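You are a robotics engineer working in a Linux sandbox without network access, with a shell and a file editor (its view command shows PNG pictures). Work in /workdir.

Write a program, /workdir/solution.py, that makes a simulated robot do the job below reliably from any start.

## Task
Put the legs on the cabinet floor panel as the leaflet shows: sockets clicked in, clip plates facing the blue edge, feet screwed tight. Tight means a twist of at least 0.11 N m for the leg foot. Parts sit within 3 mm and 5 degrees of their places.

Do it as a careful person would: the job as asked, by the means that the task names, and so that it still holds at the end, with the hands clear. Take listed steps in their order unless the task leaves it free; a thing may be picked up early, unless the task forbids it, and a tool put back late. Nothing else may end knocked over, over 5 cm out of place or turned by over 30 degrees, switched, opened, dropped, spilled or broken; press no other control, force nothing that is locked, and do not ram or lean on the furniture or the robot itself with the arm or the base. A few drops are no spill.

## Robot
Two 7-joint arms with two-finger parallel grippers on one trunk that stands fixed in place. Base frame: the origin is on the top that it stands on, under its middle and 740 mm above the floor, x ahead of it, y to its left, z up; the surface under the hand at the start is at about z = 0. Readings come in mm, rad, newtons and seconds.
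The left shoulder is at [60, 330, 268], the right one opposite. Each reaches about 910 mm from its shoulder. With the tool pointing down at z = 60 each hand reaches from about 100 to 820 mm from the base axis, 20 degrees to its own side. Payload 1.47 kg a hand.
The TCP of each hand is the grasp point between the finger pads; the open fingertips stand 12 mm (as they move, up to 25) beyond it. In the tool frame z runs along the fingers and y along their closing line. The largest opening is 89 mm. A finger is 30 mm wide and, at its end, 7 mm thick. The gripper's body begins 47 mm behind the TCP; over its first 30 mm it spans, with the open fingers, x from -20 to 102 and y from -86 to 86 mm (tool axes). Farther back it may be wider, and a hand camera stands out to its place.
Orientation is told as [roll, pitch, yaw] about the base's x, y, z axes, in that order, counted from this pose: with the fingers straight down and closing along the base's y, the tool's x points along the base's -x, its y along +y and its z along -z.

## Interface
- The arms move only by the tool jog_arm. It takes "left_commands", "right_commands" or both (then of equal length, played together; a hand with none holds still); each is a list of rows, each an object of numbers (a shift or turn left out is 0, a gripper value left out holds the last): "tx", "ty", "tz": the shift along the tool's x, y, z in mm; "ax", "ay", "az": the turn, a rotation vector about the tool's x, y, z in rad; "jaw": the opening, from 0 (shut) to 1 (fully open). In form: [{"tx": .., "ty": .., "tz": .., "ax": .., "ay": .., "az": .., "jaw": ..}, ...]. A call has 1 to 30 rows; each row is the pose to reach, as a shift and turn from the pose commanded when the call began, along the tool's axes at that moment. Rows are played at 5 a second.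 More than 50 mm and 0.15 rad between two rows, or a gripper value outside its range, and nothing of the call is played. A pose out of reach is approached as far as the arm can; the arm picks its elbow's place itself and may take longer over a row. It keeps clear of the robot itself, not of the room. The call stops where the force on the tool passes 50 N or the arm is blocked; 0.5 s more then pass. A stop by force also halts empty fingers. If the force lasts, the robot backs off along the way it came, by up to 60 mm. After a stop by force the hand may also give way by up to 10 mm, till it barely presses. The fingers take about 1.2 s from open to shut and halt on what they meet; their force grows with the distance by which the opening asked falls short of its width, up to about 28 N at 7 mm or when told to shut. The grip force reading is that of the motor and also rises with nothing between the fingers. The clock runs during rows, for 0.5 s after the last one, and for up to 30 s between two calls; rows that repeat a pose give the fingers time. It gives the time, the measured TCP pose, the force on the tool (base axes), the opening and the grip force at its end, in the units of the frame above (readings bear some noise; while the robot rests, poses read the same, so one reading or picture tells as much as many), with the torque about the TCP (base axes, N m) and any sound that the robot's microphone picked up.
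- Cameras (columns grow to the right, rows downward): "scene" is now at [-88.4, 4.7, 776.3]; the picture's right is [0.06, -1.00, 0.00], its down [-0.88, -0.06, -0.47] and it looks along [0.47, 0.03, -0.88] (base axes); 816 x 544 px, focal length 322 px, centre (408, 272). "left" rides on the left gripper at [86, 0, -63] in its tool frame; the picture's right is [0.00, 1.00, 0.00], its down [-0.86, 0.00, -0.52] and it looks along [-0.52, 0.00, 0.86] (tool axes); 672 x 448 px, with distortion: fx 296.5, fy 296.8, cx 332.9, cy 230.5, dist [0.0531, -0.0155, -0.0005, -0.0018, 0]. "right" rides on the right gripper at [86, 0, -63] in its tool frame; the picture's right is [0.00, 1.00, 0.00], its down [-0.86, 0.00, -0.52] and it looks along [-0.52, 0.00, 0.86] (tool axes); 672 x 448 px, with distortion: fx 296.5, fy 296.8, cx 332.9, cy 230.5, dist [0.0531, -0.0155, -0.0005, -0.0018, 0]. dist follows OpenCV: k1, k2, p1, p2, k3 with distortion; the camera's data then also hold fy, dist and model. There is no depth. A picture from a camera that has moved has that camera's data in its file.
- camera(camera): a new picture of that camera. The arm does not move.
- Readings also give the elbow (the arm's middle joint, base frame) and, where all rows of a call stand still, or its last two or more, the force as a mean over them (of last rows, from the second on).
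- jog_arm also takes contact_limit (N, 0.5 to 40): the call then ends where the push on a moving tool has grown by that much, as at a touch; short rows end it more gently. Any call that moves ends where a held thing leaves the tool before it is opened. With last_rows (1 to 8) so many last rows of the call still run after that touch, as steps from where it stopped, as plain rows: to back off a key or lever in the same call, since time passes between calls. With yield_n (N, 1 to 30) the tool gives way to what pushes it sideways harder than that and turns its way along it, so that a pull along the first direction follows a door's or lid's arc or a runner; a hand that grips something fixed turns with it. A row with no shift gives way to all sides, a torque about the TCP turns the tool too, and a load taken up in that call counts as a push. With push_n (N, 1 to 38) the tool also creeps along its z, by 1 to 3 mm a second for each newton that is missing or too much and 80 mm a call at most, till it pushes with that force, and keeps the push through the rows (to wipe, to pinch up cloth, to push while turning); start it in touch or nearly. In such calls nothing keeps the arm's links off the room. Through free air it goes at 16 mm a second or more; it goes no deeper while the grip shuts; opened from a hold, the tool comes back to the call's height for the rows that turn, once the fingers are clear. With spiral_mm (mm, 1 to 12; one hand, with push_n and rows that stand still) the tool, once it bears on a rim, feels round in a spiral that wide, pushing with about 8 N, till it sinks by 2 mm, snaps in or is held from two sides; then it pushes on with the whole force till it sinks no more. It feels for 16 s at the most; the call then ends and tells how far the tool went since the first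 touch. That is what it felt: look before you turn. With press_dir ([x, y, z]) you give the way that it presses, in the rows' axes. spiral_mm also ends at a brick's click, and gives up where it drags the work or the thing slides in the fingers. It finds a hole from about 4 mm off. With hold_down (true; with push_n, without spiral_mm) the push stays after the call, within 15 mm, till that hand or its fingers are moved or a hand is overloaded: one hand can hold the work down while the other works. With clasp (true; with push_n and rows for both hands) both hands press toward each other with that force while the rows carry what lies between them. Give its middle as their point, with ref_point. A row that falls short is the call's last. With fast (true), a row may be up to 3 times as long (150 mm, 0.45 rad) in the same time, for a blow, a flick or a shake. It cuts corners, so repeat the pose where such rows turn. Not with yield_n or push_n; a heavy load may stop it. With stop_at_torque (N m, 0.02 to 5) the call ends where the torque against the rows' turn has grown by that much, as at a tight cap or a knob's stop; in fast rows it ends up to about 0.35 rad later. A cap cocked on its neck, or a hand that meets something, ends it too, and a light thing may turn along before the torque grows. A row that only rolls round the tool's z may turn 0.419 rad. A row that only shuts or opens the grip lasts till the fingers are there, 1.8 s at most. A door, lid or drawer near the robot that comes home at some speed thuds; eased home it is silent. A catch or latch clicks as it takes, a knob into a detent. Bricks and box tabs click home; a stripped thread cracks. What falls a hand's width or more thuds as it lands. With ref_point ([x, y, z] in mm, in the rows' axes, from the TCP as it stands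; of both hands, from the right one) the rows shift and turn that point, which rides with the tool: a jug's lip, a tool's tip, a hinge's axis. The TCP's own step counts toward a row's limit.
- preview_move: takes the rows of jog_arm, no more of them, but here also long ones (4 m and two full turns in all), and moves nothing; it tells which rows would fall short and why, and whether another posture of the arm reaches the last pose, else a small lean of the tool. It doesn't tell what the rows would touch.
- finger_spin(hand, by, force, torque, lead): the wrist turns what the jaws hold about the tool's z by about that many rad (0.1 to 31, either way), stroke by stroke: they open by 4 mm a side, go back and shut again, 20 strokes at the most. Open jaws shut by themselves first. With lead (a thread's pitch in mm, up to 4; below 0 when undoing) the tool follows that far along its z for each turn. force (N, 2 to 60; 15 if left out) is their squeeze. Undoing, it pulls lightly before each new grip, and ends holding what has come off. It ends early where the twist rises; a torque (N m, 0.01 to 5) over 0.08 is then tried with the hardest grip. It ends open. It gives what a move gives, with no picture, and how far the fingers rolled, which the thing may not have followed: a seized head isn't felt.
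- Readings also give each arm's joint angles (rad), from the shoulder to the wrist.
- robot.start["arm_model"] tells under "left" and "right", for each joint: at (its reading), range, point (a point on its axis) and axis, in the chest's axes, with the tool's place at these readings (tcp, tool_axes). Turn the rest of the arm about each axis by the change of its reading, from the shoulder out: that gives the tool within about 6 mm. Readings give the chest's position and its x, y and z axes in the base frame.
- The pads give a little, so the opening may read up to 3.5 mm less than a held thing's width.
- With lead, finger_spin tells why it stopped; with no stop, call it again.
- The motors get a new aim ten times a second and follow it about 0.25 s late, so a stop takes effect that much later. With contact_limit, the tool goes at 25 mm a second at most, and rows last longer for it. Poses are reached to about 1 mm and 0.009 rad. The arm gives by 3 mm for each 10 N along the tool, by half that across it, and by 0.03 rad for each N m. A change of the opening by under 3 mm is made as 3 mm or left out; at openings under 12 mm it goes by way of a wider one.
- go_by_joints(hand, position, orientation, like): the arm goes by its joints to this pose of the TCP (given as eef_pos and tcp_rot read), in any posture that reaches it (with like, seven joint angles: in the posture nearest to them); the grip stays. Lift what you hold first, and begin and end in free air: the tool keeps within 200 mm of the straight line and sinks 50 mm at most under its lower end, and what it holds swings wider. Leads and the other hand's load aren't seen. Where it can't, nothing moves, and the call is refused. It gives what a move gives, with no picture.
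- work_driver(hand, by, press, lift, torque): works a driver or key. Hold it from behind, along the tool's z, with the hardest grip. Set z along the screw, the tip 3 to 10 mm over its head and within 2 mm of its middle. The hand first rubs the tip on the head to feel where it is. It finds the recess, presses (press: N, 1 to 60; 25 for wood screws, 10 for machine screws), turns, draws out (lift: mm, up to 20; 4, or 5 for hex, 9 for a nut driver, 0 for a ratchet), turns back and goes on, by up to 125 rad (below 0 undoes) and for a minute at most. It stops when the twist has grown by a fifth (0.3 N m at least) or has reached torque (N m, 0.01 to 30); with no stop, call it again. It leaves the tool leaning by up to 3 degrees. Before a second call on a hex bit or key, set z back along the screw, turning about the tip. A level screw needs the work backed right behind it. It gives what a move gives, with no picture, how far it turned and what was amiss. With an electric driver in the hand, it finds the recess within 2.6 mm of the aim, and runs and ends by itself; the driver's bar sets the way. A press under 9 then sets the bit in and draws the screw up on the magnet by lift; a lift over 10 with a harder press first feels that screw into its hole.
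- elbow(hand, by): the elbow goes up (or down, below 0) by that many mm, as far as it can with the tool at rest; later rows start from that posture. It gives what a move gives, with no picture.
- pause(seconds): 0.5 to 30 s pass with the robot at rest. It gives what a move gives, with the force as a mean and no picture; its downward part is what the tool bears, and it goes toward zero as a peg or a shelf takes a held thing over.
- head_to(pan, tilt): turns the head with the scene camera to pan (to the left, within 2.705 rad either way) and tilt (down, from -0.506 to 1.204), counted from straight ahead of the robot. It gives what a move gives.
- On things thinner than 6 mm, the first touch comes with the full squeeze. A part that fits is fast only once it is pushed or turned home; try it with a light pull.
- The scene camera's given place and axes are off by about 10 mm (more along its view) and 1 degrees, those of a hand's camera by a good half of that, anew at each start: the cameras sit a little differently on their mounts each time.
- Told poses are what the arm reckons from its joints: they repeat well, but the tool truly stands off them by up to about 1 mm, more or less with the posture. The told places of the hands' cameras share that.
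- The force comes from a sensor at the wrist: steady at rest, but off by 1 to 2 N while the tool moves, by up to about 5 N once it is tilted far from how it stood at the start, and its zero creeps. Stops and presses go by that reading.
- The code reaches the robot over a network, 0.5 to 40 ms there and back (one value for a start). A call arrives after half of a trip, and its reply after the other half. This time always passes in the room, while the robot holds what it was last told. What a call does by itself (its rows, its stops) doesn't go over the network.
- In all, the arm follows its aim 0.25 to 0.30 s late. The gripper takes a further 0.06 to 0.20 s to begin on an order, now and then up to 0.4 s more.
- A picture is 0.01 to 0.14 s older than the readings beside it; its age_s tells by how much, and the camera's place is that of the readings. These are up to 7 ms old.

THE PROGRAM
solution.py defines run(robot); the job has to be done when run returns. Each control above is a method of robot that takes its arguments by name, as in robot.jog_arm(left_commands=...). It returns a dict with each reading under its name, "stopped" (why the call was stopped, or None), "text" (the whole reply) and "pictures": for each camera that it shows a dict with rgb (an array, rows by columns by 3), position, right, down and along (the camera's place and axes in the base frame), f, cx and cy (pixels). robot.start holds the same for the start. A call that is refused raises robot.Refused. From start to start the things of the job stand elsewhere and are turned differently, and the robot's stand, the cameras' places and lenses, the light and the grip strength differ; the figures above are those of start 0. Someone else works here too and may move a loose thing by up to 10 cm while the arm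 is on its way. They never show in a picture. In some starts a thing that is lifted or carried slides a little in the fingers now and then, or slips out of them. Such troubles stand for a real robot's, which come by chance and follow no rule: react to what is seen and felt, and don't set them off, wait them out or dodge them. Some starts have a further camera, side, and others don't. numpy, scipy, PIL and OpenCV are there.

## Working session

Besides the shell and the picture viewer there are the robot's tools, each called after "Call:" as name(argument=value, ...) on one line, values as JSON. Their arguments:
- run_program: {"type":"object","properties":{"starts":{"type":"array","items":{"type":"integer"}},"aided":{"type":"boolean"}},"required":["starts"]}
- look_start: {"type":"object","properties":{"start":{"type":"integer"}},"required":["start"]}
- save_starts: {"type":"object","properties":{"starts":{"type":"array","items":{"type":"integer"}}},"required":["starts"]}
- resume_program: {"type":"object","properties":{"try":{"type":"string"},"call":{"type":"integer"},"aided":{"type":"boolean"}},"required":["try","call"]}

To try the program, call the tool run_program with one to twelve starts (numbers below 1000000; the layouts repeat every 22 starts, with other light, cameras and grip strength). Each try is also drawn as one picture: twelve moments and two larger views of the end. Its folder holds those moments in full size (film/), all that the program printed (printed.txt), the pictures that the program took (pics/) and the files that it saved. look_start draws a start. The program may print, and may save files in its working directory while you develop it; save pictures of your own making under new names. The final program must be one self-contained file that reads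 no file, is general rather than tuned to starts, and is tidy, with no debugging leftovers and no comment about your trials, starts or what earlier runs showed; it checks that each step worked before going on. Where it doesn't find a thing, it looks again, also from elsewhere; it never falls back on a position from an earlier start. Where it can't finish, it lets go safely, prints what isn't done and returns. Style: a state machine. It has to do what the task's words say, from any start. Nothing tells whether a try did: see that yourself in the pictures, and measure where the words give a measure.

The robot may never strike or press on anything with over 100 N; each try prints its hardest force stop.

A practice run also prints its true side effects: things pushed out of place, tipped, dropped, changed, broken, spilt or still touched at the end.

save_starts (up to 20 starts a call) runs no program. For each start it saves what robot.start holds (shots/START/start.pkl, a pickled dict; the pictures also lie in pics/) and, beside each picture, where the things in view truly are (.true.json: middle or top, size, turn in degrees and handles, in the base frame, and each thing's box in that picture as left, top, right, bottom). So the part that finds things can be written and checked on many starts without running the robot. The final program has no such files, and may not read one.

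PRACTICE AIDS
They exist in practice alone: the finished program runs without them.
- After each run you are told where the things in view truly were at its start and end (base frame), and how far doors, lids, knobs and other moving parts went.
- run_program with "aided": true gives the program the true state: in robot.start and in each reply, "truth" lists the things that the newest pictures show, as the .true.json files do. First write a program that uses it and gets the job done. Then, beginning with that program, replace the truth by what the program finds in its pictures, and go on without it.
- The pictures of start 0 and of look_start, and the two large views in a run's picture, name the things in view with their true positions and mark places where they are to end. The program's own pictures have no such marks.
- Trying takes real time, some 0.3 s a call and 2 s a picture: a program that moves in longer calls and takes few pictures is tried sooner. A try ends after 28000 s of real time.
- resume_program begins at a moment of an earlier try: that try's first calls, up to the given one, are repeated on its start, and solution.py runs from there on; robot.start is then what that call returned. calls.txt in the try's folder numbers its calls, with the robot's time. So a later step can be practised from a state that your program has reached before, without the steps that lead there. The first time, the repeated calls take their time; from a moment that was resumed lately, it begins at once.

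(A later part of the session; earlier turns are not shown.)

```bash
cd /workdir && cat src/a_head.py src/b_things.py src/f_room.py src/g_body.py
```

```text
"""Fit the levelling legs to the cabinet floor panel.

The hand cameras find the panel, calibrate themselves on it and find the loose parts. A state
machine then takes the parts in the leaflet's order (sockets, legs, clips, feet): it looks at a
part closely, picks it, measures how it lies in the fingers, sets it in by feel and checks the
result. Lengths are in mm, angles in rad, poses are 4 x 4 matrices in the base frame.
"""
from collections import Counter
from contextlib import suppress
from dataclasses import dataclass, field, replace
from functools import cache
from itertools import compress, islice

import cv2
import numpy as np
from scipy.ndimage import map_coordinates
from scipy.optimize import least_squares
from scipy.spatial import ConvexHull
from scipy.spatial.transform import Rotation

# ------------------------------------------------------------------------------------ geometry

HANDS = ("left", "right")
UP = np.array([0.0, 0.0, 1.0])
TOOL_DOWN = np.diag([-1.0, 1.0, -1.0])
QUARTER = np.pi / 2
DEG = np.pi / 180


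def rot_y(angle):
    c, s, zero = np.cos(angle), np.sin(angle), 0.0 * angle
    return np.array([[c, zero, -s], [zero, zero + 1, zero], [s, zero, c]]).T


def rot_z(angle):
    c, s, zero = np.cos(angle), np.sin(angle), 0.0 * angle
    return np.array([[c, s, zero], [-s, c, zero], [zero, zero, zero + 1]]).T


def turn(vector):
    return cv2.Rodrigues(np.asarray(vector, float))[0]


def turn_vector(axes):
    return Rotation.from_matrix(axes).as_rotvec()


def frame(place=(0, 0, 0), axes=np.eye(3)):
    pose = np.eye(4)
    pose[:3, :3], pose[:3, 3] = axes, place
    return pose


def inverse(pose):
    return frame(-pose[:3, :3].T @ pose[:3, 3], pose[:3, :3].T)


def apply(pose, points):
    return np.asarray(points, float) @ pose[:3, :3].T + pose[:3, 3]


def shifted(pose, offset):
    return frame(pose[:3, 3] + offset, pose[:3, :3])


def heading(vector):
    return np.arctan2(vector[1], vector[0])


def yaw_of(pose):
    return heading(pose[:3, 0])


def tilt_of(pose):
    return np.arccos(np.clip(pose[2, 2], -1, 1))


def stands(pose):
    return tilt_of(pose) < 4 * DEG


def wrap(angle, period=2 * np.pi):
    return (angle + period / 2) % period - period / 2


def unit(vector):
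    return vector / np.maximum(np.linalg.norm(vector, axis=-1, keepdims=True), 1e-9)


def flat_distance(a, b):
    return np.hypot(a[0] - b[0], a[1] - b[1])


def line(start, goal, step, angle=0.12):
    """Poses along the straight way to the goal, the start left out."""
    shift, twist = goal[:3, 3] - start[:3, 3], turn_vector(goal[:3, :3] @ start[:3, :3].T)
    count = int(max(1, np.ceil(np.linalg.norm(shift) / step), np.ceil(np.linalg.norm(twist) / angle)))
    return [frame(start[:3, 3] + shift * k, turn(twist * k) @ start[:3, :3]) for k in np.arange(1, count + 1) / count]


def row_count(start, goal):
    """About how many rows the way between two poses takes."""
    angle = np.arccos(np.clip((np.sum(start[:3, :3] * goal[:3, :3]) - 1) / 2, -1, 1))
    return max(np.linalg.norm(goal[:3, 3] - start[:3, 3]) / 46, angle / 0.14)


def row(shift, twist=(0, 0, 0)):
    """One row of jog_arm."""
    return dict(zip(("tx", "ty", "tz", "ax", "ay", "az"), map(float, (*shift, *twist))))


def circle(radius, height, count=40):
    angles = np.linspace(0, 2 * np.pi, count, endpoint=False)
    return np.stack([radius * np.cos(angles), radius * np.sin(angles), np.full(count, height)], 1)


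def rings(*profile):
    """Corners of a convex solid of revolution, given as (radius, height) pairs."""
    return np.vstack([circle(radius, height) for radius, height in profile])


def block(xs, ys, zs):
    return np.array([[x, y, z] for x in xs for y in ys for z in zs], float)


def studs(*profile):
    """A few points on each of these (radius, height) circles."""
    return np.vstack([circle(radius, height, 10) for radius, height in profile])


def ring_sectors(inner, outer, height, span, count):
    """Convex pieces of a C-shaped ring whose gap faces -x."""
    angles = np.linspace(-span, span, count + 1)
    return [np.array([[r * np.cos(a), r * np.sin(a), z] for a in pair for r in (inner, outer) for z in (0, height)])
            for pair in zip(angles, angles[1:])]


class Solid:
    """A convex obstacle."""

    def __init__(self, corners):
        self.planes = np.unique(ConvexHull(corners).equations.round(3), axis=0)
        self.low, self.high = corners.min(0), corners.max(0)

    def gaps(self, points):
        """Distances of the points from it, never told too large."""
        gaps = np.linalg.norm(np.maximum(np.maximum(self.low - points, points - self.high), 0), axis=-1)
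        near = gaps < 90
        outside = (points[near] @ self.planes[:, :3].T + self.planes[:, 3]).max(-1, initial=-np.inf)
        gaps[near] = np.where(gaps[near] > 0, np.maximum(outside, gaps[near]), outside)
        return gaps


# ---------------------------------------------------------------------------------- the things

PANEL_HALF = np.array([140.0, 200.0])
PANEL_TOP = 19.0
HOLE_RADIUS = 17.6
# Panel frame: x runs from the blue edge to the back. The two front holes come first.
HOLES = np.array([[-85.0, 140.0], [-85.0, -140.0], [85.0, 140.0], [85.0, -140.0]])
CLAMPS = [block((-half, half), (side * inner, side * 225), (0, top))
          for side in (1, -1) for half, inner, top in ((20, 200, 19), (15, 185, 24))]
LEAFLET = np.vstack([block((-96.5, 96.5), (-210, 210), (0,)), block((38, 42), (-210, 210), (265,))])


@dataclass(eq=False)
class Kind:
    """A sort of part. Its frame has the origin in the middle of its underside."""
    name: str
    count: int
    height: float
    darkness: float       # how much darker than wood it is; below 0 it is lighter
    pieces: list          # convex pieces of its shape
    inner: np.ndarray     # points that lie just inside it
    marks: np.ndarray     # points at which it is surely dark, or surely light
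    width: float          # where it is gripped
    tips: float           # height of the fingertips in the grip
    rim: float            # height of its underside where it meets the rim of its place
    seat: float           # height of its underside in its place
    slack: float          # how far above that it may stop when it is lowered
    falls: list           # its axes in the ways that it may come to lie after a fall
    lies: list            # its axes in the ways that it can be laid down, the nearest to upright first
    holds: list           # closing line, middle and width of the grips that work from any side

    def __post_init__(self):
        self.corners = np.vstack(self.pieces)
        self.solid = Solid(self.corners)

    def resting(self, axes, spot):
        """Its pose when it rests on this spot with these axes."""
        middle = axes @ UP * self.height / 2
        return frame(spot - (middle[0], middle[1], (self.corners @ axes[2]).min()), axes)


def tilts(*degrees):
    return [rot_y(angle * DEG) for angle in degrees]


def round_holds(*profile):
    """Holds from all round on a round part, given as (width, height) pairs."""
    return [(closing, (0, 0, height), width) for width, height in profile for closing in circle(1, 0, 36)[:18]]


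SOCKET = Kind("socket", 4, 35, 0.5,
              [rings((16.1, 0), (17.2, 2), (17.2, 10.5)), rings((28.6, 10.5), (28.6, 15.5)),
               rings((22.6, 15.5), (22.6, 35))],
              studs((14, 2), (26, 13), (20, 33)), studs((7, 35)),
              width=46, tips=18.5, rim=19, seat=8.5, slack=5,
              falls=tilts(0, 40, 75, 107, 145, 180), lies=tilts(0, 18, 107, 180),
              holds=round_holds((57, 13), (46, 28)))
TENON = np.vstack([block((-half + a, half - a), (-half + b, half - b), (z,))
                   for half, z in ((11.7, 0), (12.6, 1.5), (12.6, 18)) for a, b in ((0, 1), (1, 0))])
LEG = Kind("leg", 4, 105, 0.5,
           [TENON, rings((18.7, 18), (18.7, 78.5)), rings((13.4, 78.5), (13.4, 102), (12, 105))],
           studs((10, 3), (16, 22), (16, 50), (16, 76), (11, 102)), studs((14, 30), (14, 70)),
           width=38, tips=51, rim=43.5, seat=26, slack=3,
           falls=tilts(0, 65, 90, 115), lies=tilts(0, 90), holds=round_holds((38, 55), (28, 97)))
CLIP_TOP = np.vstack([circle(22, 19, 24)[np.r_[0:10, 15:24]], block((33,), np.linspace(-22, 22, 9), (19,))])
ON_SIDE = turn((QUARTER, 0, 0))
CLIP = Kind("clip", 2, 20, -0.25,
            ring_sectors(19.9, 24.1, 20, 150 * DEG, 14)
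            + [block((22, 31), (-8, 8), (0, 20)), block((30.5, 35), (-25, 25), (0, 20))],
            CLIP_TOP, CLIP_TOP, width=48, tips=13, rim=106, seat=43.5, slack=3,
            falls=tilts(0, 90, -90) + [ON_SIDE], lies=tilts(0, 90) + [ON_SIDE],
            holds=[((0, 1, 0), (0, 0, 10), 48), ((1, 0, 0), (7, 0, 10), 56),
                   (UP, (4, 20, 10), 20), (UP, (26, 0, 10), 20)])
FOOT = Kind("foot", 4, 38, 0.0,
            [rings((20, 0), (20, 26)), rings((27, 26), (27, 37), (26.5, 38))],
            studs((16, 3), (24, 28), (24, 37)), studs((18, 38), (8, 38)),
            width=53, tips=21, rim=131, seat=106, slack=14,
            falls=tilts(0, 40, 75, 107, 145, 180), lies=tilts(0, 18, 75, 100, 180),
            holds=round_holds((53, 32), (40, 10)))
KINDS = (SOCKET, LEG, CLIP, FOOT)


@dataclass(eq=False)
class Part:
    kind: Kind
    pose: np.ndarray
    score: float = 1.0        # how well its outline agreed with the picture
    shown: float = 1.0        # the share of its outline that the picture showed
    seen_from: float = 0.0    # distance of the camera that measured it, counted larger the less was shown
    hole: int = None          # where it is fitted, or None while it is loose
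    fast: bool = False        # a socket has clicked, a foot is tight
    done: bool = False        # it was seen to sit as it should
    doubtful: bool = False    # what it is and how it lies has yet to be found out
    tried: list = field(default_factory=list)    # tool poses from which it could not be made out or gripped

    def pieces(self):
        return [apply(self.pose, piece) for piece in self.kind.pieces]

    def middle(self):
        return apply(self.pose, UP * self.kind.height / 2)

    def was_tried(self, pose):
        return any(row_count(pose, old) < 6 for old in self.tried)

    def gaps(self, points):
        return self.kind.solid.gaps(apply(inverse(self.pose), points))


def levelled(kind, pose):
    """The pose of a nearly upright part once it stands upright."""
    middle = apply(pose, UP * kind.height / 2)
    return frame((*middle[:2], apply(pose, kind.corners)[:, 2].min()), rot_z(yaw_of(pose)))


def finger_reach(opening):
    """How far the fingertips stand beyond the TCP."""
    return np.sqrt(55.0 ** 2 - (opening / 2 - 8.9) ** 2) - 30.0


def finger_pieces(opening):
    """Convex pieces of the fingers and their links, in the tool frame."""
    pad, tip = opening / 2, finger_reach(opening)
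    elbow_y, elbow_z = 56 + 0.35 * opening, tip - 73 - 0.08 * opening
    pieces = []
    for side in (1, -1):
        pieces.append(block((-15, 15), (side * pad, side * (pad + 7)), (tip - 10, tip)))
        pieces.append(block((-16, 16), (side * pad, side * (pad + 15)), (tip - 45, tip - 9)))
        pieces.append(np.vstack([block((-17, 17), (side * pad, side * (pad + 19)), (tip - 40,)),
                                 block((-17, 17), (side * max(pad - 16, 0), side * elbow_y), (elbow_z,))]))
    return pieces


# ------------------------------------------------------------------------------------ the room

SHOULDER = {"left": np.array([60.0, 330.0, 268.0]), "right": np.array([60.0, -330.0, 268.0])}
BESIDE_TABLE = 30     # the hand stays this close to the table unless it is above ROOM_HEIGHT
ROOM_HEIGHT = 290
MAST = [rings((54, 0), (54, 85)), block((-160, 72), (-27, 27), (80, 108)),
        np.vstack([circle(20, 108, 8) + (-6, 0, 0), circle(20, 700, 8) + (-185, 0, 0)])]
ARM_FEET = [piece + (*shoulder[:2], 0) for shoulder in SHOULDER.values()
            for piece in (rings((65, 0), (65, 14)), rings((48, 0), (48, 300)), block((-105, 0), (-28, 28), (10, 70)))]


def find_leaflet(views, panel):
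    """Pose of the leaflet that stands behind the panel, or None."""
    along, back = np.linspace(-200, 200, 9), np.linspace(-85, 10, 4)
    paper = np.vstack([block((-94,), along, (5,)), block(back, (-206, 206), (0,))])
    wood = np.vstack([block((-102,), along, (0,)), block(back, (-215, 215), (0,))])
    places = block(np.arange(225, 330, 4), np.arange(-110, 111, 4), (0,))
    best = (0.3, None)
    for yaw in np.arange(-9, 9.1, 1.5) * DEG:
        shares = []
        for points in (paper, wood):
            total, seen = 0, 1e-3
            for view in views:
                pixels = view.project(apply(panel, places[:, None] + points @ rot_z(yaw).T))
                total, seen = total + sample(view.wood, pixels) * view.shows(pixels), seen + view.shows(pixels)
            shares.append((total / seen).mean(1))
        scores = shares[1] - shares[0]
        if scores.max() > best[0]:
            best = (scores.max(), panel @ frame(places[scores.argmax()], rot_z(yaw)))
    return best[1]


def find_table(views, panel):
    """Corners of the rectangle of wood that the panel lies on."""
    grid = Grid((350, 0), 900, 6)
    total, seen = 0, 1e-3
    for view in views:
        value, shown = grid.read(view, view.wood, 0)
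        shown *= np.linalg.norm(grid.points - view.centre, axis=-1) < 750
        total, seen = total + value * shown, seen + shown
    wood = cv2.morphologyEx((total > 0.6 * seen).astype(np.uint8), cv2.MORPH_OPEN, np.ones((7, 7), np.uint8))
    labels = cv2.connectedComponents(wood)[1]
    top = labels == labels.flat[np.linalg.norm(grid.points - panel[:3, 3], axis=-1).argmin()]
    return cv2.boxPoints(cv2.minAreaRect(grid.points[top][:, :2].astype(np.float32)))


class Room:
    """What is known of the table and of everything on it."""

    def __init__(self, panel, leaflet, table):
        self.panel, self.parts = panel, []
        self.rim = ConvexHull(table).equations
        self.standing = MAST + ARM_FEET + [apply(panel, clamp) for clamp in CLAMPS]
        if leaflet is not None:
            self.standing.append(apply(leaflet, LEAFLET))
        board = apply(panel, block(*np.outer(PANEL_HALF, (-1, 1)), (0, PANEL_TOP)))
        self.fixed = [Solid(corners) for corners in self.standing + [board]]
        spots = Grid(table.mean(0), 900, 4).points.reshape(-1, 3)
        self.spots = spots[self.beyond_rim(spots) < -12]
        self.spots[:, 2] = self.level(self.spots)

    def beyond_rim(self, points):
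        return (points[..., :2] @ self.rim[:, :2].T + self.rim[:, 2]).max(-1)

    def level(self, points):
        """Height of the surface under the points."""
        return PANEL_TOP * (np.abs(apply(inverse(self.panel), points)[..., :2]) < PANEL_HALF).all(-1)

    def gaps(self, points, skip=()):
        """Distances of the points from everything but the arms and the parts to skip."""
        beside_table = np.maximum(BESIDE_TABLE - self.beyond_rim(points), points[..., 2] - ROOM_HEIGHT)
        return np.min([points[..., 2], beside_table] + [solid.gaps(points) for solid in self.fixed]
                      + [part.gaps(points) for part in self.parts if part not in skip], 0)

    def in_sight(self, point, eye):
        """Whether no fixed thing stands between the two."""
        return all(solid.gaps(np.linspace(point, eye, 16)[2:]).min() > 8 for solid in self.fixed)

    def canopy(self):
        """The height to keep above on the way, as a loose thing may have been moved."""
        return (LEG.height if self.loose(LEG) else FOOT.height + PANEL_TOP) - 10

    def hole(self, index):
        return self.panel @ frame((*HOLES[index], 0))

    def fitted(self, kind, hole):
        return next((part for part in self.parts if part.kind is kind and part.hole == hole), None)

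    def stack(self, hole):
        return [part for part in self.parts if part.hole == hole]

    def hidden(self, view, but=None):
        """Mask of the fingers, the fitted parts, the mast and, unless one part is looked at, all fixed things."""
        pieces = list(MAST if but else self.standing)
        for part in (part for part in self.parts if part.hole is not None and part is not but):
            # A clip is hidden only by what stands above it.
            level = CLIP.seat + CLIP.height if but and but.kind is CLIP and but.hole == part.hole else 0
            pieces += [np.maximum(piece, (-np.inf, -np.inf, level)) for piece in part.pieces()
                       if piece[:, 2].max() > level]
        return view.fingers | view.cover(pieces, 3)

    def loose(self, kind=None):
        return [part for part in self.parts if part.hole is None and kind in (None, part.kind)]

    def explained(self, view, but=None):
        """Like hidden, but with the loose parts that are surely known."""
        known = [piece for part in self.loose() if not part.doubtful for piece in part.pieces()]
        return self.hidden(view, but) | view.cover(known, 4)

    def overlapping(self, part):
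        """The loose parts that are listed where this one is."""
        return [old for old in self.loose() if old.gaps(np.r_[part.middle()[:2], old.middle()[2]][None])[0] < 10
                or part.gaps(np.r_[old.middle()[:2], part.middle()[2]][None])[0] < 10]

    def take_in(self, view, hidden):
        """Bring the list of loose parts up to date with a view."""
        sight = 1.7 * view.centre[2]
        spots = self.spots[np.linalg.norm(self.spots - view.centre, axis=1) < sight]
        found = find_parts(view, spots[view.shows(view.project(spots), view.fingers * 0)], hidden)
        found = [part for part in found if self.beyond_rim(part.middle()) < -10]
        for part in self.loose():
            pixels = view.project(apply(part.pose, part.kind.inner))
            shown = view.shows(pixels, hidden)
            near = np.linalg.norm(part.middle() - view.centre) < sight
            if near and shown.mean() > 0.7 and sample(view.wood, pixels[shown]).mean() > 0.6:
                self.parts.remove(part)
        for part in found:
            old = next(iter(self.overlapping(part)), None)
            if old is None:
                self.parts.append(part)
            elif stands(old.pose) and not old.doubtful:
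                moved = part.score > 0.75 and part.kind is old.kind and flat_distance(old.middle(), part.middle()) > 8
                if moved or part.score / part.seen_from > old.score / old.seen_from:
                    vars(old).update(vars(part), tried=old.tried)

    def take_in_strays(self, views):
        """List, as doubtful, whatever these views show that has not been listed."""
        known = list(self.parts)
        for view in views:
            self.take_in(view, self.hidden(view))
        for part in self.parts:
            part.doubtful |= part not in known
        looks = [(view, self.explained(view)) for view in views]
        for lump in find_lumps(looks, self.spots[self.beyond_rim(self.spots) < -22]):
            stray = Part(SOCKET, frame(lump), doubtful=True)
            if not any(part.doubtful for part in self.overlapping(stray)):
                self.parts.append(stray)


# -------------------------------------------------------------------------- the arms' geometry

MIRROR = {"left": np.array([-1.0, 1, -1, 1, -1, 1, -1]), "right": np.ones(7)}
OUTWARD = {"left": 1, "right": -1}
JOINT_LOW = np.array([-2.9, -1.2, -2.9, 0.15, -2.9, -0.5, -2.9])
JOINT_HIGH = np.array([2.9, 1.9, 2.9, 3.14, 2.9, 2.9, 2.9])
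UPPER_ARM, FOREARM, WRIST = np.array([[52.5, 0, 293], [-77.5, 0, 342.5], [-76, 0, 246.8]])
STRETCHED = np.arctan2(UPPER_ARM[0], UPPER_ARM[2]) - np.arctan2(FOREARM[0], FOREARM[2])   # the elbow's angle
SWINGS, BRANCHES = np.tile(np.arange(-46, 47) * DEG, 2), np.repeat([1, -1], 93)          # the postures tried
FULL_OPENING = 89.0
FLANGE_TURN = np.diag([-1.0, -1.0, 1.0])


def link_axes(hand, joints):
    """Axes of the shoulder, the upper arm, the forearm, the wrist and the tool."""
    q = joints * MIRROR[hand]
    upper = rot_z(q[0]) @ rot_y(q[1]) @ rot_z(q[2])
    fore = upper @ rot_y(q[3])
    wrist = fore @ rot_z(q[4]) @ rot_y(q[5])
    return rot_z(q[0]), upper, fore, wrist, wrist @ rot_z(q[6]) @ FLANGE_TURN


def tool_pose(hand, joints):
    _, upper, fore, wrist, tool = link_axes(hand, joints)
    return frame(SHOULDER[hand] + upper @ UPPER_ARM + fore @ FOREARM + wrist @ WRIST, tool)


@np.errstate(invalid="ignore", divide="ignore")
def posture(hand, pose):
    """The joint angles with the least twist of the arm that reach the pose, or None."""
    flange = pose[:3, :3] @ FLANGE_TURN
    reach = flange.T @ (pose[:3, 3] - SHOULDER[hand])
    a, b = np.linalg.norm(UPPER_ARM), np.linalg.norm(FOREARM)
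    q7 = wrap(np.pi - heading(reach) + SWINGS)
    x, y, z = (rot_z(q7) @ reach - WRIST).T
    q4 = STRETCHED + np.arccos((x * x + y * y + z * z - a * a - b * b) / (2 * a * b))
    span = (rot_y(-q4) @ UPPER_ARM + FOREARM).T
    q6 = wrap(BRANCHES * np.arccos(span[2] / np.hypot(x, z)) - np.arctan2(x, z))
    q5 = wrap(heading(span) - np.arctan2(y, x * np.cos(q6) + z * np.sin(q6)))
    upper = flange @ rot_z(-q7) @ rot_y(-q6) @ rot_z(-q5) @ rot_y(-q4)
    # With the upper arm upright, the first joint takes over the turn of the third.
    q3 = np.where(upper[:, 2, 2] > 0.9998, 0, np.arctan(-upper[:, 2, 1] / upper[:, 2, 0]))
    shoulder = upper @ rot_z(-q3)
    q1, q2 = np.arctan2(-shoulder[:, 0, 1], shoulder[:, 1, 1]), np.arctan2(-shoulder[:, 2, 0], shoulder[:, 2, 2])
    joints = np.c_[q1, q2, q3, q4, q5, q6, q7]
    allowed = ((joints > JOINT_LOW) & (joints < JOINT_HIGH)).all(1)
    twist = np.where(allowed, q3 ** 2 + q5 ** 2 + (30 * shoulder[:, 2, 1]) ** 2, np.inf)
    return joints[twist.argmin()] * MIRROR[hand] if twist.min() < 0.8 else None


def balls(centres, radius):
    return np.c_[centres, np.full(len(centres), radius)]


@cache
def hand_balls(opening):
    """Balls (x, y, z, radius) that fill the gripper, in the tool frame; the bulky parts have some slack."""
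    pad, tip = opening / 2, finger_reach(opening)
    sides = np.array([-1, 1])
    elbow = np.array([46 + 0.35 * opening, tip - 73 - 0.08 * opening])
    link = np.linspace((pad + 9, tip - 44), elbow, 4)
    return np.vstack([balls(block((-11.5, -4, 4, 11.5), sides * (pad + 3.5), (tip - 3.5,)), 3.6),
                      balls(block((-9, 0, 9), sides * (pad + 7), tip - np.array([15, 25, 35])), 7.5),
                      *[balls(block((-7, 7), sides * y, (z,)), 12) for y, z in link],
                      balls(block((0,), (-40, -14, 14, 40), (-72,)), 26),
                      balls(block((0,), (-25, 25), (-105, -130)), 37),
                      balls(block((0,), (0,), (-165, -200, -235)), 46),
                      balls([[94, 0, -80], [66, 0, -104], [-40, 0, -100]], 28)])


def arm_balls(hand, joints):
    """Balls that fill the arm: first the column and the shoulder (6), then the upper arm (4), then the rest."""
    shoulder, upper, fore, wrist, _ = link_axes(hand, joints)
    root = SHOULDER[hand]
    elbow = root + upper @ UPPER_ARM
    knee, end = elbow + fore @ (FOREARM * (1, 0, 0.2)), elbow + fore @ FOREARM
    inner = root - 62 * OUTWARD[hand] * shoulder[:, 1]
    outward = OUTWARD[hand] * np.array([[-20.0], [20], [60]])
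    return np.vstack([balls(np.linspace(root + (13, 0, -213), root, 5), 62), balls([inner], 66),
                      balls(np.linspace(inner, elbow, 6)[1:5], 55), balls(elbow + outward * fore[:, 1], 55),
                      balls(np.linspace(knee, end, 5)[:4], 52), balls(end + 0.7 * outward * wrist[:, 1], 50)])


def placed(pose, spheres):
    return np.c_[apply(pose, spheres[:, :3]), spheres[:, 3]]


def ball_gap(first, second):
    return (np.linalg.norm(first[:, None, :3] - second[:, :3], axis=-1) - first[:, 3:] - second[:, 3]).min()


def tool_axes(camera_heading, lean=0.0):
    """Fingers down with the camera toward this heading; a lean above 0 tips the camera's side down."""
    return rot_z(camera_heading + np.pi) @ TOOL_DOWN @ rot_y(-lean)


def station(hand, outward, radius, height, lean=0.0):
    """A pose at this heading and distance from the arm's foot, with the camera on the far side."""
    angle = outward * OUTWARD[hand]
    return frame(SHOULDER[hand] * (1, 1, 0) + rot_z(angle) @ (radius, 0, height), tool_axes(angle, lean))


def parking(hand):
    return station(hand, 30 * DEG, 270, 350)


def lookout(hand, outward, radius=330):
    """A pose from which the camera looks straight down."""
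    return station(hand, outward, radius, 400, -28 * DEG)


@cache
def parked_balls(hand):
    pose = parking(hand)
    return np.vstack([arm_balls(hand, posture(hand, pose)), placed(pose, hand_balls(FULL_OPENING))])
```

```bash
cd /workdir && cat src/h_arm.py
```

```text
# ------------------------------------------------------------------------------ moving an arm

ROWS_PER_CALL = 18
WAY_MARGIN = 30.0    # the room that a way should have
FLIGHT_GAP = 10.0    # the room that a way by the joints must have
LEAST_GAP = 1.0      # the room that a straight way must have
ROBOT_SLACK = 14.0   # further room between the parts of the robot
LIFTS = ((25, 0), (55, 0), (110, 0), (170, 0), (240, 0), (40, 90), (130, 90))   # up, and out to the open
OPEN_SPOT = np.array([400.0, 0, 0])
GIVE = 0.25          # mm for each N that the hand pushes with, a little less than it truly gives


class Setback(Exception):
    """A step did not go as planned."""


@dataclass(eq=False)
class Stop:
    """A pose on a route, with its joint angles and what it costs to come by it."""
    pose: np.ndarray
    joints: np.ndarray
    cost: float = 0.0


@cache
def detours(hand):
    """The stops that a route may take in between: none, or one high above the table."""
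    poses = [station(hand, outward * DEG, radius, height)
             for outward in (30, -10, -50, -85) for radius in (280, 420, 560) for height in (240, 360)]
    return [[]] + [[Stop(pose, posture(hand, pose))] for pose in poses if posture(hand, pose) is not None]


def toward_open(pose, distance):
    return shifted(pose, distance * unit((OPEN_SPOT - pose[:3, 3]) * (1, 1, 0)))


def way_cost(gaps, least):
    """What the lack of room on a way costs."""
    return np.where(gaps < least, np.inf, np.maximum(WAY_MARGIN - gaps, 0) / 3).sum()


class Arm:
    """One arm with its gripper, its camera and what it holds."""

    def __init__(self, robot, hand, readings):
        self.robot, self.hand, self.readings = robot, hand, readings
        self.eye = Eye()
        self.room = None
        self.load = None           # the part in the fingers, with its pose in the tool frame
        self.width = 0.0           # the opening with which it was gripped
        self.zero = np.zeros(6)    # force and torque as they read with the hand free
        self.sounds = ""           # what was heard since the hand was last free
        self.barred = []           # poses that the arm failed to reach

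    # Readings

    def read(self, name):
        return np.array(self.readings[f"{self.hand}_{name}"], float)

    def pose(self):
        return frame(self.read("eef_pos"), Rotation.from_euler("xyz", self.read("tcp_rot")).as_matrix() @ TOOL_DOWN)

    def opening(self):
        return float(self.read("opening"))

    def wrench(self):
        return np.r_[self.read("contact_force"), self.read("ft_torque")] - self.zero

    def tare(self):
        self.zero, self.sounds = self.zero + self.wrench(), ""

    def holds(self):
        return self.load is not None and self.opening() > self.width - 7

    def distance(self, pose):
        return flat_distance(pose[:3, 3], SHOULDER[self.hand])

    def look(self):
        picture = self.robot.camera(camera=self.hand)["pictures"][self.hand]
        return View(picture, self.eye, self.pose(), self.opening())

    # Plain moves

    def call(self, control, **arguments):
        """Use one of the robot's controls; tells why the robot stopped, if it did."""
        try:
            reply = getattr(self.robot, control)(**arguments)
        except self.robot.Refused as refusal:
            raise Setback(f"{control} was refused: {refusal}") from None
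        self.readings.update(reply)
        self.sounds += str(reply.get("heard") or "")
        if self.load and not self.holds():
            raise Setback(f"the {self.load.kind.name} slipped out of the fingers")
        return reply["stopped"]

    def play(self, rows, **options):
        return self.call("jog_arm", **{f"{self.hand}_commands": rows}, **options)

    def rows_to(self, poses):
        steps = [inverse(self.pose()) @ pose for pose in poses]
        return [row(step[:3, 3], turn_vector(step[:3, :3])) for step in steps]

    def reaches(self, poses):
        """Whether the robot itself finds that it can go through the poses."""
        reply = self.robot.preview_move(**{f"{self.hand}_commands": self.rows_to(poses)})
        return "fall short" not in reply["text"]

    def follow(self, poses, **options):
        """Go through the poses; tells why the robot stopped, if it did."""
        for first in range(0, len(poses), ROWS_PER_CALL):
            batch = line(self.pose(), poses[first], 48, 0.14) + poses[first + 1:first + ROWS_PER_CALL]
            stopped = self.play(self.rows_to(batch), **options)
            if stopped:
                return stopped
        return None

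    def bar(self, pose):
        if row_count(pose, parking(self.hand)) > 1:
            self.barred.append(pose)

    def make_sure(self, poses):
        """Give up the first of these poses unless the robot can go through them all."""
        if not self.reaches(poses):
            self.bar(poses[0])
            raise Setback(f"the {self.hand} arm would fall short")

    def arrive(self, goal, stopped):
        if stopped or row_count(self.pose(), goal) > 0.35:
            self.bar(goal)
            raise Setback(f"the {self.hand} arm did not arrive: {stopped or 'it fell short'}")

    def go(self, poses):
        """Go through the poses; a hand that sinks goes slowly and stops at a touch."""
        sinks = poses[-1][2, 3] < self.pose()[2, 3] - 8
        self.arrive(poses[-1], self.follow(poses, **({"contact_limit": 8} if sinks else {})))

    def move(self, pose, step=25):
        self.go(line(self.pose(), pose, step))

    def fly(self, pose):
        """Go by the joints, through free air, and end in the plain posture."""
        angles = Rotation.from_matrix(pose[:3, :3] @ TOOL_DOWN).as_euler("xyz")
        try:
            stopped = self.call("go_by_joints", hand=self.hand, position=pose[:3, 3].tolist(),
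                                orientation=angles.tolist(), like=posture(self.hand, pose).tolist())
        except Setback:
            if not self.load or self.holds():
                self.bar(pose)
            raise
        self.arrive(pose, stopped)

    def grip(self, opening):
        self.play([{"jaw": float(np.clip(opening / FULL_OPENING, 0, 1))}])

    def release(self, room=12):
        self.load = None
        self.grip(self.opening() + room)

    # Fine moves: the arm's aim moves in whole millimetres, so these count from the aim, not from the reading

    def nudge(self, offsets, **options):
        return self.play([row(offset @ self.pose()[:3, :3]) for offset in offsets], **options)

    def align(self, point, goal):
        """Bring a point of the tool over the goal."""
        for _ in range(3):
            step = np.round(goal - apply(self.pose(), point)) * (1, 1, 0)
            if not step.any():
                break
            self.nudge([step, step])

    def feel(self, offset, step, limit):
        """Shift slowly by the offset; tells whether the hand met something."""
        count = int(np.ceil(np.linalg.norm(offset) / step))
        for rows in np.array_split(np.ones(count), int(np.ceil(count / 30))):
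            if self.nudge(np.outer(rows.cumsum(), offset / count), contact_limit=limit):
                return True
        return False

    def lower(self, level, limit):
        """Lower the TCP to this level, past any rubbing, or till the hand bears on something."""
        for _ in range(8):
            depth = self.pose()[2, 3] - level
            if depth < 1 or not self.feel(-UP * depth, 1, limit):
                break
            self.nudge([-UP * min(1 + limit / 2, 3)] * 3)
            if self.wrench()[2] > 2.5:
                break

    def twist(self, point):
        """The torque that holds the hand back from turning clockwise about the upright through a point of the tool."""
        return self.wrench()[5] - np.cross(self.pose()[:3, :3] @ point / 1000, self.wrench()[:3])[2]

    def wind(self, poses, point, torque):
        """Turn through the poses; once that goes heavily, go on in small steps till the twist has this size."""
        for first in range(0, len(poses), ROWS_PER_CALL):
            stopped = self.follow(poses[first:first + ROWS_PER_CALL], stop_at_torque=torque)
            if stopped or self.twist(point) > torque / 2:
                for _ in range(24):
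                    if self.twist(point) < torque:
                        self.play([row((0, 0, 0), -0.5 * DEG * UP @ self.pose()[:3, :3])] * 2, ref_point=point.tolist())
                break

    def unload(self):
        """Rise till the hand hardly pushes down."""
        for _ in range(5):
            if self.wrench()[2] < 4:
                break
            self.nudge([UP * GIVE * self.wrench()[2]] * 2)

    def withdraw(self):
        """Rise, or else back out; if no way leads on from there, come upright toward the open."""
        rise = np.clip(240 - self.pose()[2, 3], 0, 90)
        up, out = (line(self.pose(), goal, 15) for goal in (shifted(self.pose(), UP * rise), backed(self.pose(), rise)))
        self.follow(up if self.reaches(up) else out)
        if not self.way_to(parking(self.hand)):
            place = self.pose()[:3, 3]
            upright = frame((*place[:2], max(place[2] + 30, 240)), tool_axes(yaw_of(self.pose())))
            ways = [line(self.pose(), toward_open(upright, distance), 15) for distance in (90, 0)]
            self.follow(max(ways, key=lambda way: min(self.hand_gaps(way, self.opening(), (), self.load).min(), 5)),
                        contact_limit=8)

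    # Planning

    def hand_gaps(self, poses, opening, skip=(), load=None, floor=0.0):
        """For each pose, the room around the gripper and its load."""
        spheres = hand_balls(opening)
        if load:
            spheres = np.vstack([spheres, balls(apply(load.pose, np.vstack(load.kind.pieces)[::5]), 0)])
        points = np.stack([apply(pose, spheres[:, :3]) for pose in poses])
        return (np.minimum(self.room.gaps(points, skip), points[..., 2] - floor) - spheres[:, 3]).min(1)

    def gaps(self, poses, opening, skip=(), load=None, postures=None, floor=0.0):
        """The room around the arm at each pose of a way, the other arm being parked; none if it cannot go that way."""
        postures = postures or [posture(self.hand, pose) for pose in poses]
        if (any(joints is None for joints in postures) or np.abs(np.diff(postures, axis=0)).max(initial=0) > 2
                or any(row_count(pose, barred) < 0.7 for pose in poses for barred in self.barred)):
            return np.full(len(poses), -np.inf)
        other = parked_balls(HANDS[1 - HANDS.index(self.hand)])
        arms = np.stack([arm_balls(self.hand, joints) for joints in postures])
        hands = [placed(pose, hand_balls(opening)) for pose in poses]
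        robot = [min(ball_gap(np.vstack([hand, arm]), other), ball_gap(hand, arm[:10]))
                 for arm, hand in zip(arms, hands)]
        return np.min([self.hand_gaps(poses, opening, skip, load, floor), np.array(robot) - ROBOT_SLACK,
                       (self.room.gaps(arms[:, 9:, :3]) - arms[:, 9:, 3]).min(1)], 0)

    def flight_cost(self, start, goal, opening, load):
        """What the way by the joints costs, from one set of joint angles to another."""
        count = int(1.5 * row_count(tool_pose(self.hand, start), tool_pose(self.hand, goal))) + 3
        postures = list(np.linspace(start, goal, count))
        poses = [tool_pose(self.hand, joints) for joints in postures]
        return way_cost(self.gaps(poses, opening, (), load, postures, self.room.canopy()), FLIGHT_GAP)

    def exits(self, pose, joints, opening, load):
        """The stops on straight ways from a pose at which a flight can begin or end."""
        stops = [Stop(pose, joints, 0.0)]
        least = min(LEAST_GAP, self.gaps([pose], opening, (), load, [joints])[0] - 1)
        for up, out in LIFTS:
            stop = toward_open(shifted(pose, UP * up), out)
            cost = row_count(pose, stop) + way_cost(self.gaps(line(pose, stop, 30), opening, (), load), least)
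            stops.append(Stop(stop, posture(self.hand, stop), cost))
        return [stop for stop in stops if stop.cost < np.inf
                and self.gaps([stop.pose], opening, (), load, [stop.joints], self.room.canopy())[0] >= FLIGHT_GAP]

    def route(self, start, goal, opening, load=None, joints=None):
        """A short and roomy way to the goal, or None: the pose to rise to first, and the poses to fly to."""
        ends = [(start, posture(self.hand, start) if joints is None else joints), (goal, posture(self.hand, goal))]
        if any(end[1] is None for end in ends):
            return None
        ups, downs = (self.exits(*end, opening, load) for end in ends)
        ways = [[up, *middle, down] for up in ups for down in downs for middle in detours(self.hand)]
        lengths = [sum(3 + stop.cost for stop in way) + sum(row_count(a.pose, b.pose) for a, b in zip(way, way[1:]))
                   for way in ways]
        known, best = {}, (np.inf, None)
        for index in np.argsort(lengths):
            cost, way = lengths[index], ways[index]
            for a, b in zip(way, way[1:]):
                if cost < best[0] and (a, b) not in known:
                    known[a, b] = self.flight_cost(a.joints, b.joints, opening, load)
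                cost += known.get((a, b), 0)
            if cost < best[0]:
                best = (cost, [stop.pose for stop in way])
        return best[1]

    def way_to(self, goal):
        """The route from where the arm is."""
        return self.route(self.pose(), goal, self.opening(), self.load, self.read("joint angles"))

    def travel(self, goal):
        """Go to the goal: straight if it is near, else up, across by the joints, and down."""
        near = row_count(self.pose(), goal) < 2.5
        if not (near and self.gaps(line(self.pose(), goal, 15), self.opening(), load=self.load).min() > FLIGHT_GAP):
            for _ in range(3):
                stops = self.way_to(goal)
                if stops is None:
                    self.bar(goal)
                    raise Setback(f"the {self.hand} arm has no free way")
                if row_count(self.pose(), stops[0]) < 0.1:
                    break
                self.move(stops[0])
            for pose in stops[1:]:
                self.fly(pose)
        if row_count(self.pose(), goal) > 0.1:
            self.move(goal)
```

```bash
cd /workdir && cat src/i_plan.py
```

```text
# --------------------------------------------------------------------------- grips and places

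HOVER = 100.0         # how far behind its grip the hand first looks at a part
HOVER_AT_PLACE = 75.0
PLATE_WIDTH = 50.0
STROKE_STEP = 7.5 * DEG
SHOVES = (40, 80, 130, 190, 260)    # how far a part may be pushed
RUN_UP = 10.0
CAMERA = np.array([86.0, 0, -63])    # in the tool frame
SIDES = np.array([0, 45, -45, 90, -90, 135, -135, 180]) * DEG
LEANS = np.array([0, 20, -20, 30, -30, 40, -40]) * DEG
SPINS = np.stack([rot_z(angle) for angle in np.arange(0, 360, 5) * DEG])
# Spots for putting a part down, in the panel's frame and from its middle outward.
RESTS = sorted(np.vstack([block((0, -40, 35, -85), (0, -45, 45, -80, 80), (PANEL_TOP,)),
                          block((0, -80, 80), (-300, 300, -380, 380), (0,))]), key=np.linalg.norm)


@dataclass
class Grip:
    """A way of gripping a part; the pose is the tool's, in the part's frame."""
    kind: Kind
    pose: np.ndarray
    width: float
    lean: float
    drawback: float = 0.0
    opening: float = 0.0
    room: float = 0.0

    def load(self):
        """The part as it lies in the fingers."""
        return Part(self.kind, inverse(self.pose))


def backed(pose, distance):
    return pose @ frame((0, 0, -distance))


def grip_from_above(kind, closing, lean=0.0, middle=0.0, width=None):
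    """The two grips that close along this heading, around a point that far from the part's axis."""
    width = width or kind.width
    tips = max(kind.tips, (17.5 if kind is SOCKET else 3.5) + 15 * abs(np.sin(lean)))
    place = rot_z(closing) @ (middle, 0, tips)
    drawback = 8 * abs(lean) + 3 * (width != kind.width) + (15 * abs(np.cos(closing)) if width == CLIP.width else 0)
    poses = [backed(frame(place, tool_axes(closing + side, lean)), finger_reach(width)) for side in (QUARTER, -QUARTER)]
    return [Grip(kind, pose, width, lean, drawback) for pose in poses]


def grips_across(kind, leans):
    """Grips across an upright part, with which it can be set into its place."""
    closings = QUARTER + np.arange(-16, 17, 8) * DEG if kind is CLIP else np.arange(0, 180, 10) * DEG
    return [grip for closing in closings for lean in leans for grip in grip_from_above(kind, closing, lean)]


def any_grips(kind):
    """All grips on an upright part; a clip can also be taken lengthwise, or by its wall with one finger inside."""
    ways = grips_across(kind, LEANS)
    if kind is CLIP:
        ways += [grip for lean in LEANS for grip in grip_from_above(kind, 0, lean, 7, 56)]
        walls = [(0, 24, 22)] + [(side * angle * DEG, 18.6, 11) for side in (1, -1) for angle in (70, 80, 90)]
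        ways += [grip for closing, middle, width in walls for grip in grip_from_above(kind, closing, 0, middle, width)]
    return ways


def grips_around(part):
    """Grips on a part that lies in any way: the fingers close level and lean as far as they can."""
    grips = []
    for closing, middle, width in part.kind.holds:
        closing = part.pose[:3, :3] @ closing
        down = unit(closing * closing[2] - UP)
        for side in (closing, -closing) if abs(closing[2]) < 0.2 else ():
            for lean in np.arange(-60, 51, 10) * DEG:
                centre = frame(apply(part.pose, middle), np.stack([np.cross(side, down), side, down], 1) @ rot_y(-lean))
                for tips in ((0, 0, 12), (7, 0, 6), (-7, 0, 6)):
                    pose = inverse(part.pose) @ backed(centre @ frame(tips), finger_reach(width))
                    x, y, z = apply(inverse(pose), part.kind.corners).T
                    if np.abs(y[(np.abs(x) < 17) & (z < finger_reach(width) + 2)]).max(initial=0) < width / 2 + 1.5:
                        off_centre = abs(tips[0]) / 2 + abs(middle[2] - part.kind.height / 2) / 10
                        grips.append(Grip(part.kind, pose, width, lean, 5 * lean ** 2 + off_centre))
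    return grips


def awkwardness(arm, pose):
    """A cost for the turn of the camera toward the arm's own shoulder."""
    return 1.5 * abs(wrap(yaw_of(pose) - heading(pose[:3, 3] - SHOULDER[arm.hand])))


def nearest_first(arms, part):
    return sorted(arms, key=lambda arm: arm.distance(part.pose))


def way_through(stops):
    return [pose for start, goal in zip(stops, stops[1:]) for pose in line(start, goal, 20)]


def lift_way(pose):
    raised = shifted(pose, UP * 25)
    return line(pose, raised, 13) + line(raised, backed(raised, HOVER - 25), 25)


def clearing_distance(grip):
    """How far behind the grip the part still lies ahead of the open fingertips."""
    return finger_reach(grip.opening) + 10 - apply(inverse(grip.pose), grip.kind.corners)[:, 2].min()


def grip_is_free(arm, part, grip, least=1.5):
    """Whether there is room for the grip and the lift; the load may brush what it already lies against."""
    pose, corners = part.pose @ grip.pose, apply(part.pose, part.kind.corners)
    if arm.gaps([pose] + line(pose, backed(pose, HOVER), 20), grip.opening, [part]).min() < least:
        return False
    touching = [other for other in arm.room.parts if other.gaps(corners).min() < 3]
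    return arm.gaps(lift_way(pose)[1:], grip.width, touching, grip.load()).min() > least


def grip_is_reached(arm, part, grip):
    """Whether the arm has a way to the grip, and away from it with its load."""
    pose = part.pose @ grip.pose
    return (arm.route(parking(arm.hand), backed(pose, HOVER), grip.opening)
            and arm.route(lift_way(pose)[-1], parking(arm.hand), grip.width, grip.load()))


def best_grip(arm, part, ways, suits=lambda grip: True):
    """Of these grips, the one with the most room around it that the arm can make and that suits, or None."""
    if arm.distance(part.pose) > 850:
        return None
    options = []
    for width in {grip.width for grip in ways}:
        alike = [grip for grip in ways if grip.width == width]
        for slack in (14, 7):
            gaps = arm.hand_gaps([part.pose @ grip.pose for grip in alike], width + slack, [part])
            options += [replace(grip, opening=width + slack, room=min(gap, 10) + slack / 2)
                        for grip, gap in zip(alike, gaps) if gap > 1.5]
    options.sort(key=lambda grip: awkwardness(arm, part.pose @ grip.pose) + grip.drawback - grip.room
                 + 20 * part.was_tried(backed(part.pose @ grip.pose, HOVER)))
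    return next((grip for grip in options if posture(arm.hand, part.pose @ grip.pose) is not None
                 and grip_is_free(arm, part, grip) and suits(grip) and grip_is_reached(arm, part, grip)), None)


def viewpoint(arm, part, offset):
    """A pose from which the arm sees the part from a new side, or None; a fitted clip is not seen from behind."""
    sides = yaw_of(part.pose) + offset + SIDES[:5 if part.kind is CLIP and part.hole is not None else None]
    poses = []
    for distance in (140, 210):
        for lean in np.array([15, 0, 30, -20, -35]) * DEG:
            around = [backed(frame(part.middle(), tool_axes(side, lean)), distance) for side in sides]
            poses += sorted(around, key=lambda pose: awkwardness(arm, pose))
    return next((pose for pose in poses if not part.was_tried(pose)
                 and arm.room.in_sight(part.middle(), apply(pose, CAMERA))
                 and arm.gaps([pose], FULL_OPENING)[0] > FLIGHT_GAP
                 and arm.route(parking(arm.hand), pose, FULL_OPENING)), None)


def seat_pose(room, kind, hole):
    """Where a part belongs; a leg lies square with its socket and a clip's plate faces the blue edge."""
    if kind is LEG:
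        return shifted(room.fitted(SOCKET, hole).pose, UP * (LEG.seat - SOCKET.seat))
    return room.hole(hole) @ frame(UP * kind.seat, rot_z(np.pi))


def best_turn(arm, load, hole):
    """The turn about its axis with which the arm can best set the load into its place, or None."""
    kind, room = load.kind, arm.room
    swings = np.array([0, 20, 40, -20, -40] if kind is FOOT else [0]) * DEG
    options = []
    for angle in {CLIP: [0.0], FOOT: np.arange(12) * 30 * DEG}.get(kind, np.arange(4) * QUARTER):
        home, *turned = (seat_pose(room, kind, hole) @ frame(axes=rot_z(angle + swing)) @ inverse(load.pose)
                         for swing in swings)
        way = line(shifted(home, UP * (kind.rim - kind.seat + HOVER_AT_PLACE)), home, 30)
        gap = arm.gaps(way + turned, kind.width + 12, room.stack(hole)).min()
        if gap > 3:
            off_panel = flat_distance(apply(home, CAMERA * (1, 1, 0)), room.panel[:3, 3])
            options.append((awkwardness(arm, home) + off_panel / 15 - min(gap, 25), angle))
    return min(options)[1] if options else None


def servers(arms, kind, hole):
    """The arms that can set a part into this place, each with its lean; upright hands if there are any."""
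    for lean in (0, 30 * DEG, 40 * DEG, 20 * DEG):
        closings = np.array([90, 74, 106] if kind is CLIP else [0, 30, 60]) * DEG
        loads = [grip.load() for closing in closings for grip in grip_from_above(kind, closing, lean)]
        able = [(arm, lean) for arm in arms if any(best_turn(arm, load, hole) is not None for load in loads)]
        if able:
            return able
    return []


def direct_way(openings, parts):
    """The first way of taking one of the parts straight to a place: arm, part, grip and hole; or None."""
    for hole, arm, lean in openings:
        for part in parts:
            grip = best_grip(arm, part, grips_across(part.kind, [lean]),
                             lambda grip: best_turn(arm, grip.load(), hole) is not None)
            if grip:
                return arm, part, grip, hole
    return None


def relay_way(arms, parts):
    """The first way of taking one of the parts at all, to put it down where it is easier to take; or None."""
    for part in parts:
        for arm in nearest_first(arms, part):
            grip = best_grip(arm, part, any_grips(part.kind))
            if grip:
                return arm, part, grip, None
    return None


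def lowest_level(arm, home):
    """How low the TCP may go in setting the load into its place; with a clip, the leg may meet the palm first."""
    poses = [shifted(home, UP * rise) for rise in range(-2, 30)]
    free = arm.hand_gaps(poses, arm.opening()) > 0.5 if arm.load.kind is CLIP else [True]
    return poses[np.argmax(free)][2, 3]


def stroke_range(arm, turned, opening, hole):
    """The angles between which the hand can turn about a leg; turned(angle, rise) gives its pose."""
    def limit(step):
        angle = 0.0
        while abs(angle) < 150 * DEG and arm.gaps([turned(angle, 10), turned(angle + step, 0)], opening,
                                                  arm.room.stack(hole)).min() > 2:
            angle += step
        return angle

    first, last = limit(STROKE_STEP), limit(-STROKE_STEP)
    first = min(first, max(90 * DEG, last + 180 * DEG))
    return first, max(last, first - 180 * DEG)


def turning_grip(arm, clip, seat):
    """The tool's pose, in a fitted clip's frame, for turning it into its seat; or None.

    The fingers take the ends of the plate from the front, or else the ring from behind."""
    for lean in np.array([0, 10, 20, 30, 40, -30, -40, -50]) * DEG:
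        for side in (1, -1):
            tips = (42 - 15 * lean if lean >= 0 else 0, 0, 6 + 15 * abs(np.sin(lean)) if lean >= 0 else 11)
            grip = backed(frame(tips, tool_axes(QUARTER * (1 - side), side * lean)), finger_reach(PLATE_WIDTH))
            stops = [backed(clip @ grip, HOVER), clip @ grip, seat @ grip, backed(seat @ grip, HOVER)]
            clips = [part for part in arm.room.parts if part.kind is CLIP]
            if arm.gaps(way_through(stops), PLATE_WIDTH + 14, clips).min() > 1:
                return grip
    return None


def laid_axes(load, width, lie):
    """The load's axes when it is laid down in this way, or None if the hand would be in the way."""
    options = lie @ SPINS[:1 if load.kind is CLIP else None]
    ups = options[:, 2] @ load.pose[:3, :3].T
    axes = options[np.argmin(ups[:, 2] + np.abs(ups[:, 1]))]
    home = load.kind.resting(axes, np.zeros(3)) @ inverse(load.pose)
    spheres = placed(home, hand_balls(width + 16))
    return axes if home[2, 2] < -0.4 and (spheres[:, 2] - spheres[:, 3]).min() > 2.5 else None


def free_rests(arm, load, width, lie):
    """Poses, on the panel or beside it, in which the arm can lay its load down in this way."""
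    room, kind, axes = arm.room, load.kind, laid_axes(load, width, lie)
    space = 50 if stands(lie) else 70
    for spot in apply(room.panel, RESTS) if axes is not None else ():
        if room.beyond_rim(spot) > -60 or room.gaps(spot[None] + UP * 80)[0] < space or any(
                part.gaps(spot[None] + UP * 10)[0] < space for part in room.parts):
            continue
        rests = [kind.resting(rot_z(angle) @ axes, spot) for angle in np.arange(0, 360, 15) * DEG]
        ways = ([rest @ inverse(load.pose)] + lift_way(rest @ inverse(load.pose))
                for rest in sorted(rests, key=lambda rest: awkwardness(arm, rest @ inverse(load.pose))))
        free = (way[0] @ load.pose for way in ways if arm.gaps(way, width + 16).min() > 2
                and arm.route(parking(arm.hand), way[-1], width, load))
        yield from islice(free, 1 if kind is not CLIP and abs(lie[2, 2]) > 0.9 else None)


def righting_way(arms, part, lies):
    """A way of taking a fallen part so that it can be laid down in the first of these lies possible; or None."""
    grips = grips_around(part)
    for lie in lies:
        laid = [(grip, laid_axes(grip.load(), grip.width, lie)) for grip in grips]
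        ways = [replace(grip, drawback=grip.drawback + 10 * (axes @ grip.pose[:3, 2])[2])
                for grip, axes in laid if axes is not None]
        for arm in nearest_first(arms, part):
            grip = best_grip(arm, part, ways,
                             lambda grip: next(free_rests(arm, grip.load(), grip.width, lie), None) is not None)
            if grip:
                return arm, part, grip, None
    return None


def opening_shifts(room, part):
    """The shifts by which the part can be moved to where it has more room, the best first."""
    corners = apply(part.pose, part.kind.corners)
    raised = corners * (1, 1, 0) + UP * (corners[:, 2].min() + 60)

    def merit(shift):
        way = flat_distance(part.middle() + shift, OPEN_SPOT) + np.linalg.norm(shift)
        return room.gaps(raised + shift, [part]).min() - way / 30

    def is_free(shift):
        gaps = room.gaps(corners + UP * 4 + np.linspace(0 * shift, shift, 9)[:, None], [part]).min(1)
        return gaps.min() > gaps[0] - 1.5 and room.beyond_rim(part.middle() + shift) < -60

    shifts = np.vstack([circle(length, 0, 24) for length in SHOVES]) @ room.panel[:3, :3].T
    return sorted((shift for shift in shifts if merit(shift) > merit(0 * shift) - 3 and is_free(shift)),
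                  key=merit, reverse=True)


def shoving_poses(arm, part, ahead):
    """Poses of the shut fingers just behind a part, or inside the ring of a standing clip."""
    corners = apply(part.pose, part.kind.corners)
    low, high = corners[:, 2].min(), corners[:, 2].max()
    spot = (part.middle() - (((part.middle() - corners) @ ahead).max() + 2 * RUN_UP) * ahead)[:2]
    behind, inside = [], []
    for lean in LEANS:
        raised = 15 * abs(np.sin(lean))
        for axes in (tool_axes(heading(ahead) + side, lean) for side in SIDES):
            behind += [backed(frame((*spot, height + raised), axes), finger_reach(0))
                       for height in (low + 6, PANEL_TOP + 3.5) if height < high - 10]
            if part.kind is CLIP and stands(part.pose) and axes[:, 2] @ ahead < 0.1:
                through = frame(apply(part.pose, UP * 28), axes)
                inside.append(backed(through, finger_reach(0) - (16 - raised) / np.cos(lean)))
    return [pose for poses, skip in ((inside, [part]), (behind, [])) if poses
            for pose in compress(poses, arm.hand_gaps(poses, 0, skip) > 2)]


def shoving_way(arms, part):
    """A way of moving a part into the open with shut fingers: arm, part, first pose and shift; or None."""
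    for shift in opening_shifts(arms[0].room, part):
        for pose in shoving_poses(arms[0], part, unit(shift)):
            end = shifted(pose, shift + RUN_UP * unit(shift))
            stops = [backed(pose, HOVER), pose, end, backed(end, HOVER)]
            for arm in nearest_first(arms, part):
                if (arm.gaps(way_through(stops), 0, [part]).min() > 1
                        and all(arm.route(parking(arm.hand), stop, 0) for stop in stops[::3])):
                    return arm, part, pose, shift
    return None


def best_rest(arm, arms, openings):
    """The most upright pose in which the arm can put its load down, if possible to be taken on from there; or None."""
    kind = arm.load.kind
    for index, lie in enumerate(kind.lies):
        first = None
        for rest in islice(free_rests(arm, arm.load, arm.width, lie), 60):
            first = rest if first is None else first
            rolled = (Part(kind, frame(rest[:3, 3], rot_z(angle * DEG) @ rest[:3, :3])) for angle in (-12, 12))
            if (direct_way(openings, [Part(kind, levelled(kind, rest))]) if lie[2, 2] > 0.9
                    else all(righting_way(arms, part, kind.lies[:min(index, 3)]) for part in rolled)):
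                return rest
        if first is not None:
            return first
    return None
```

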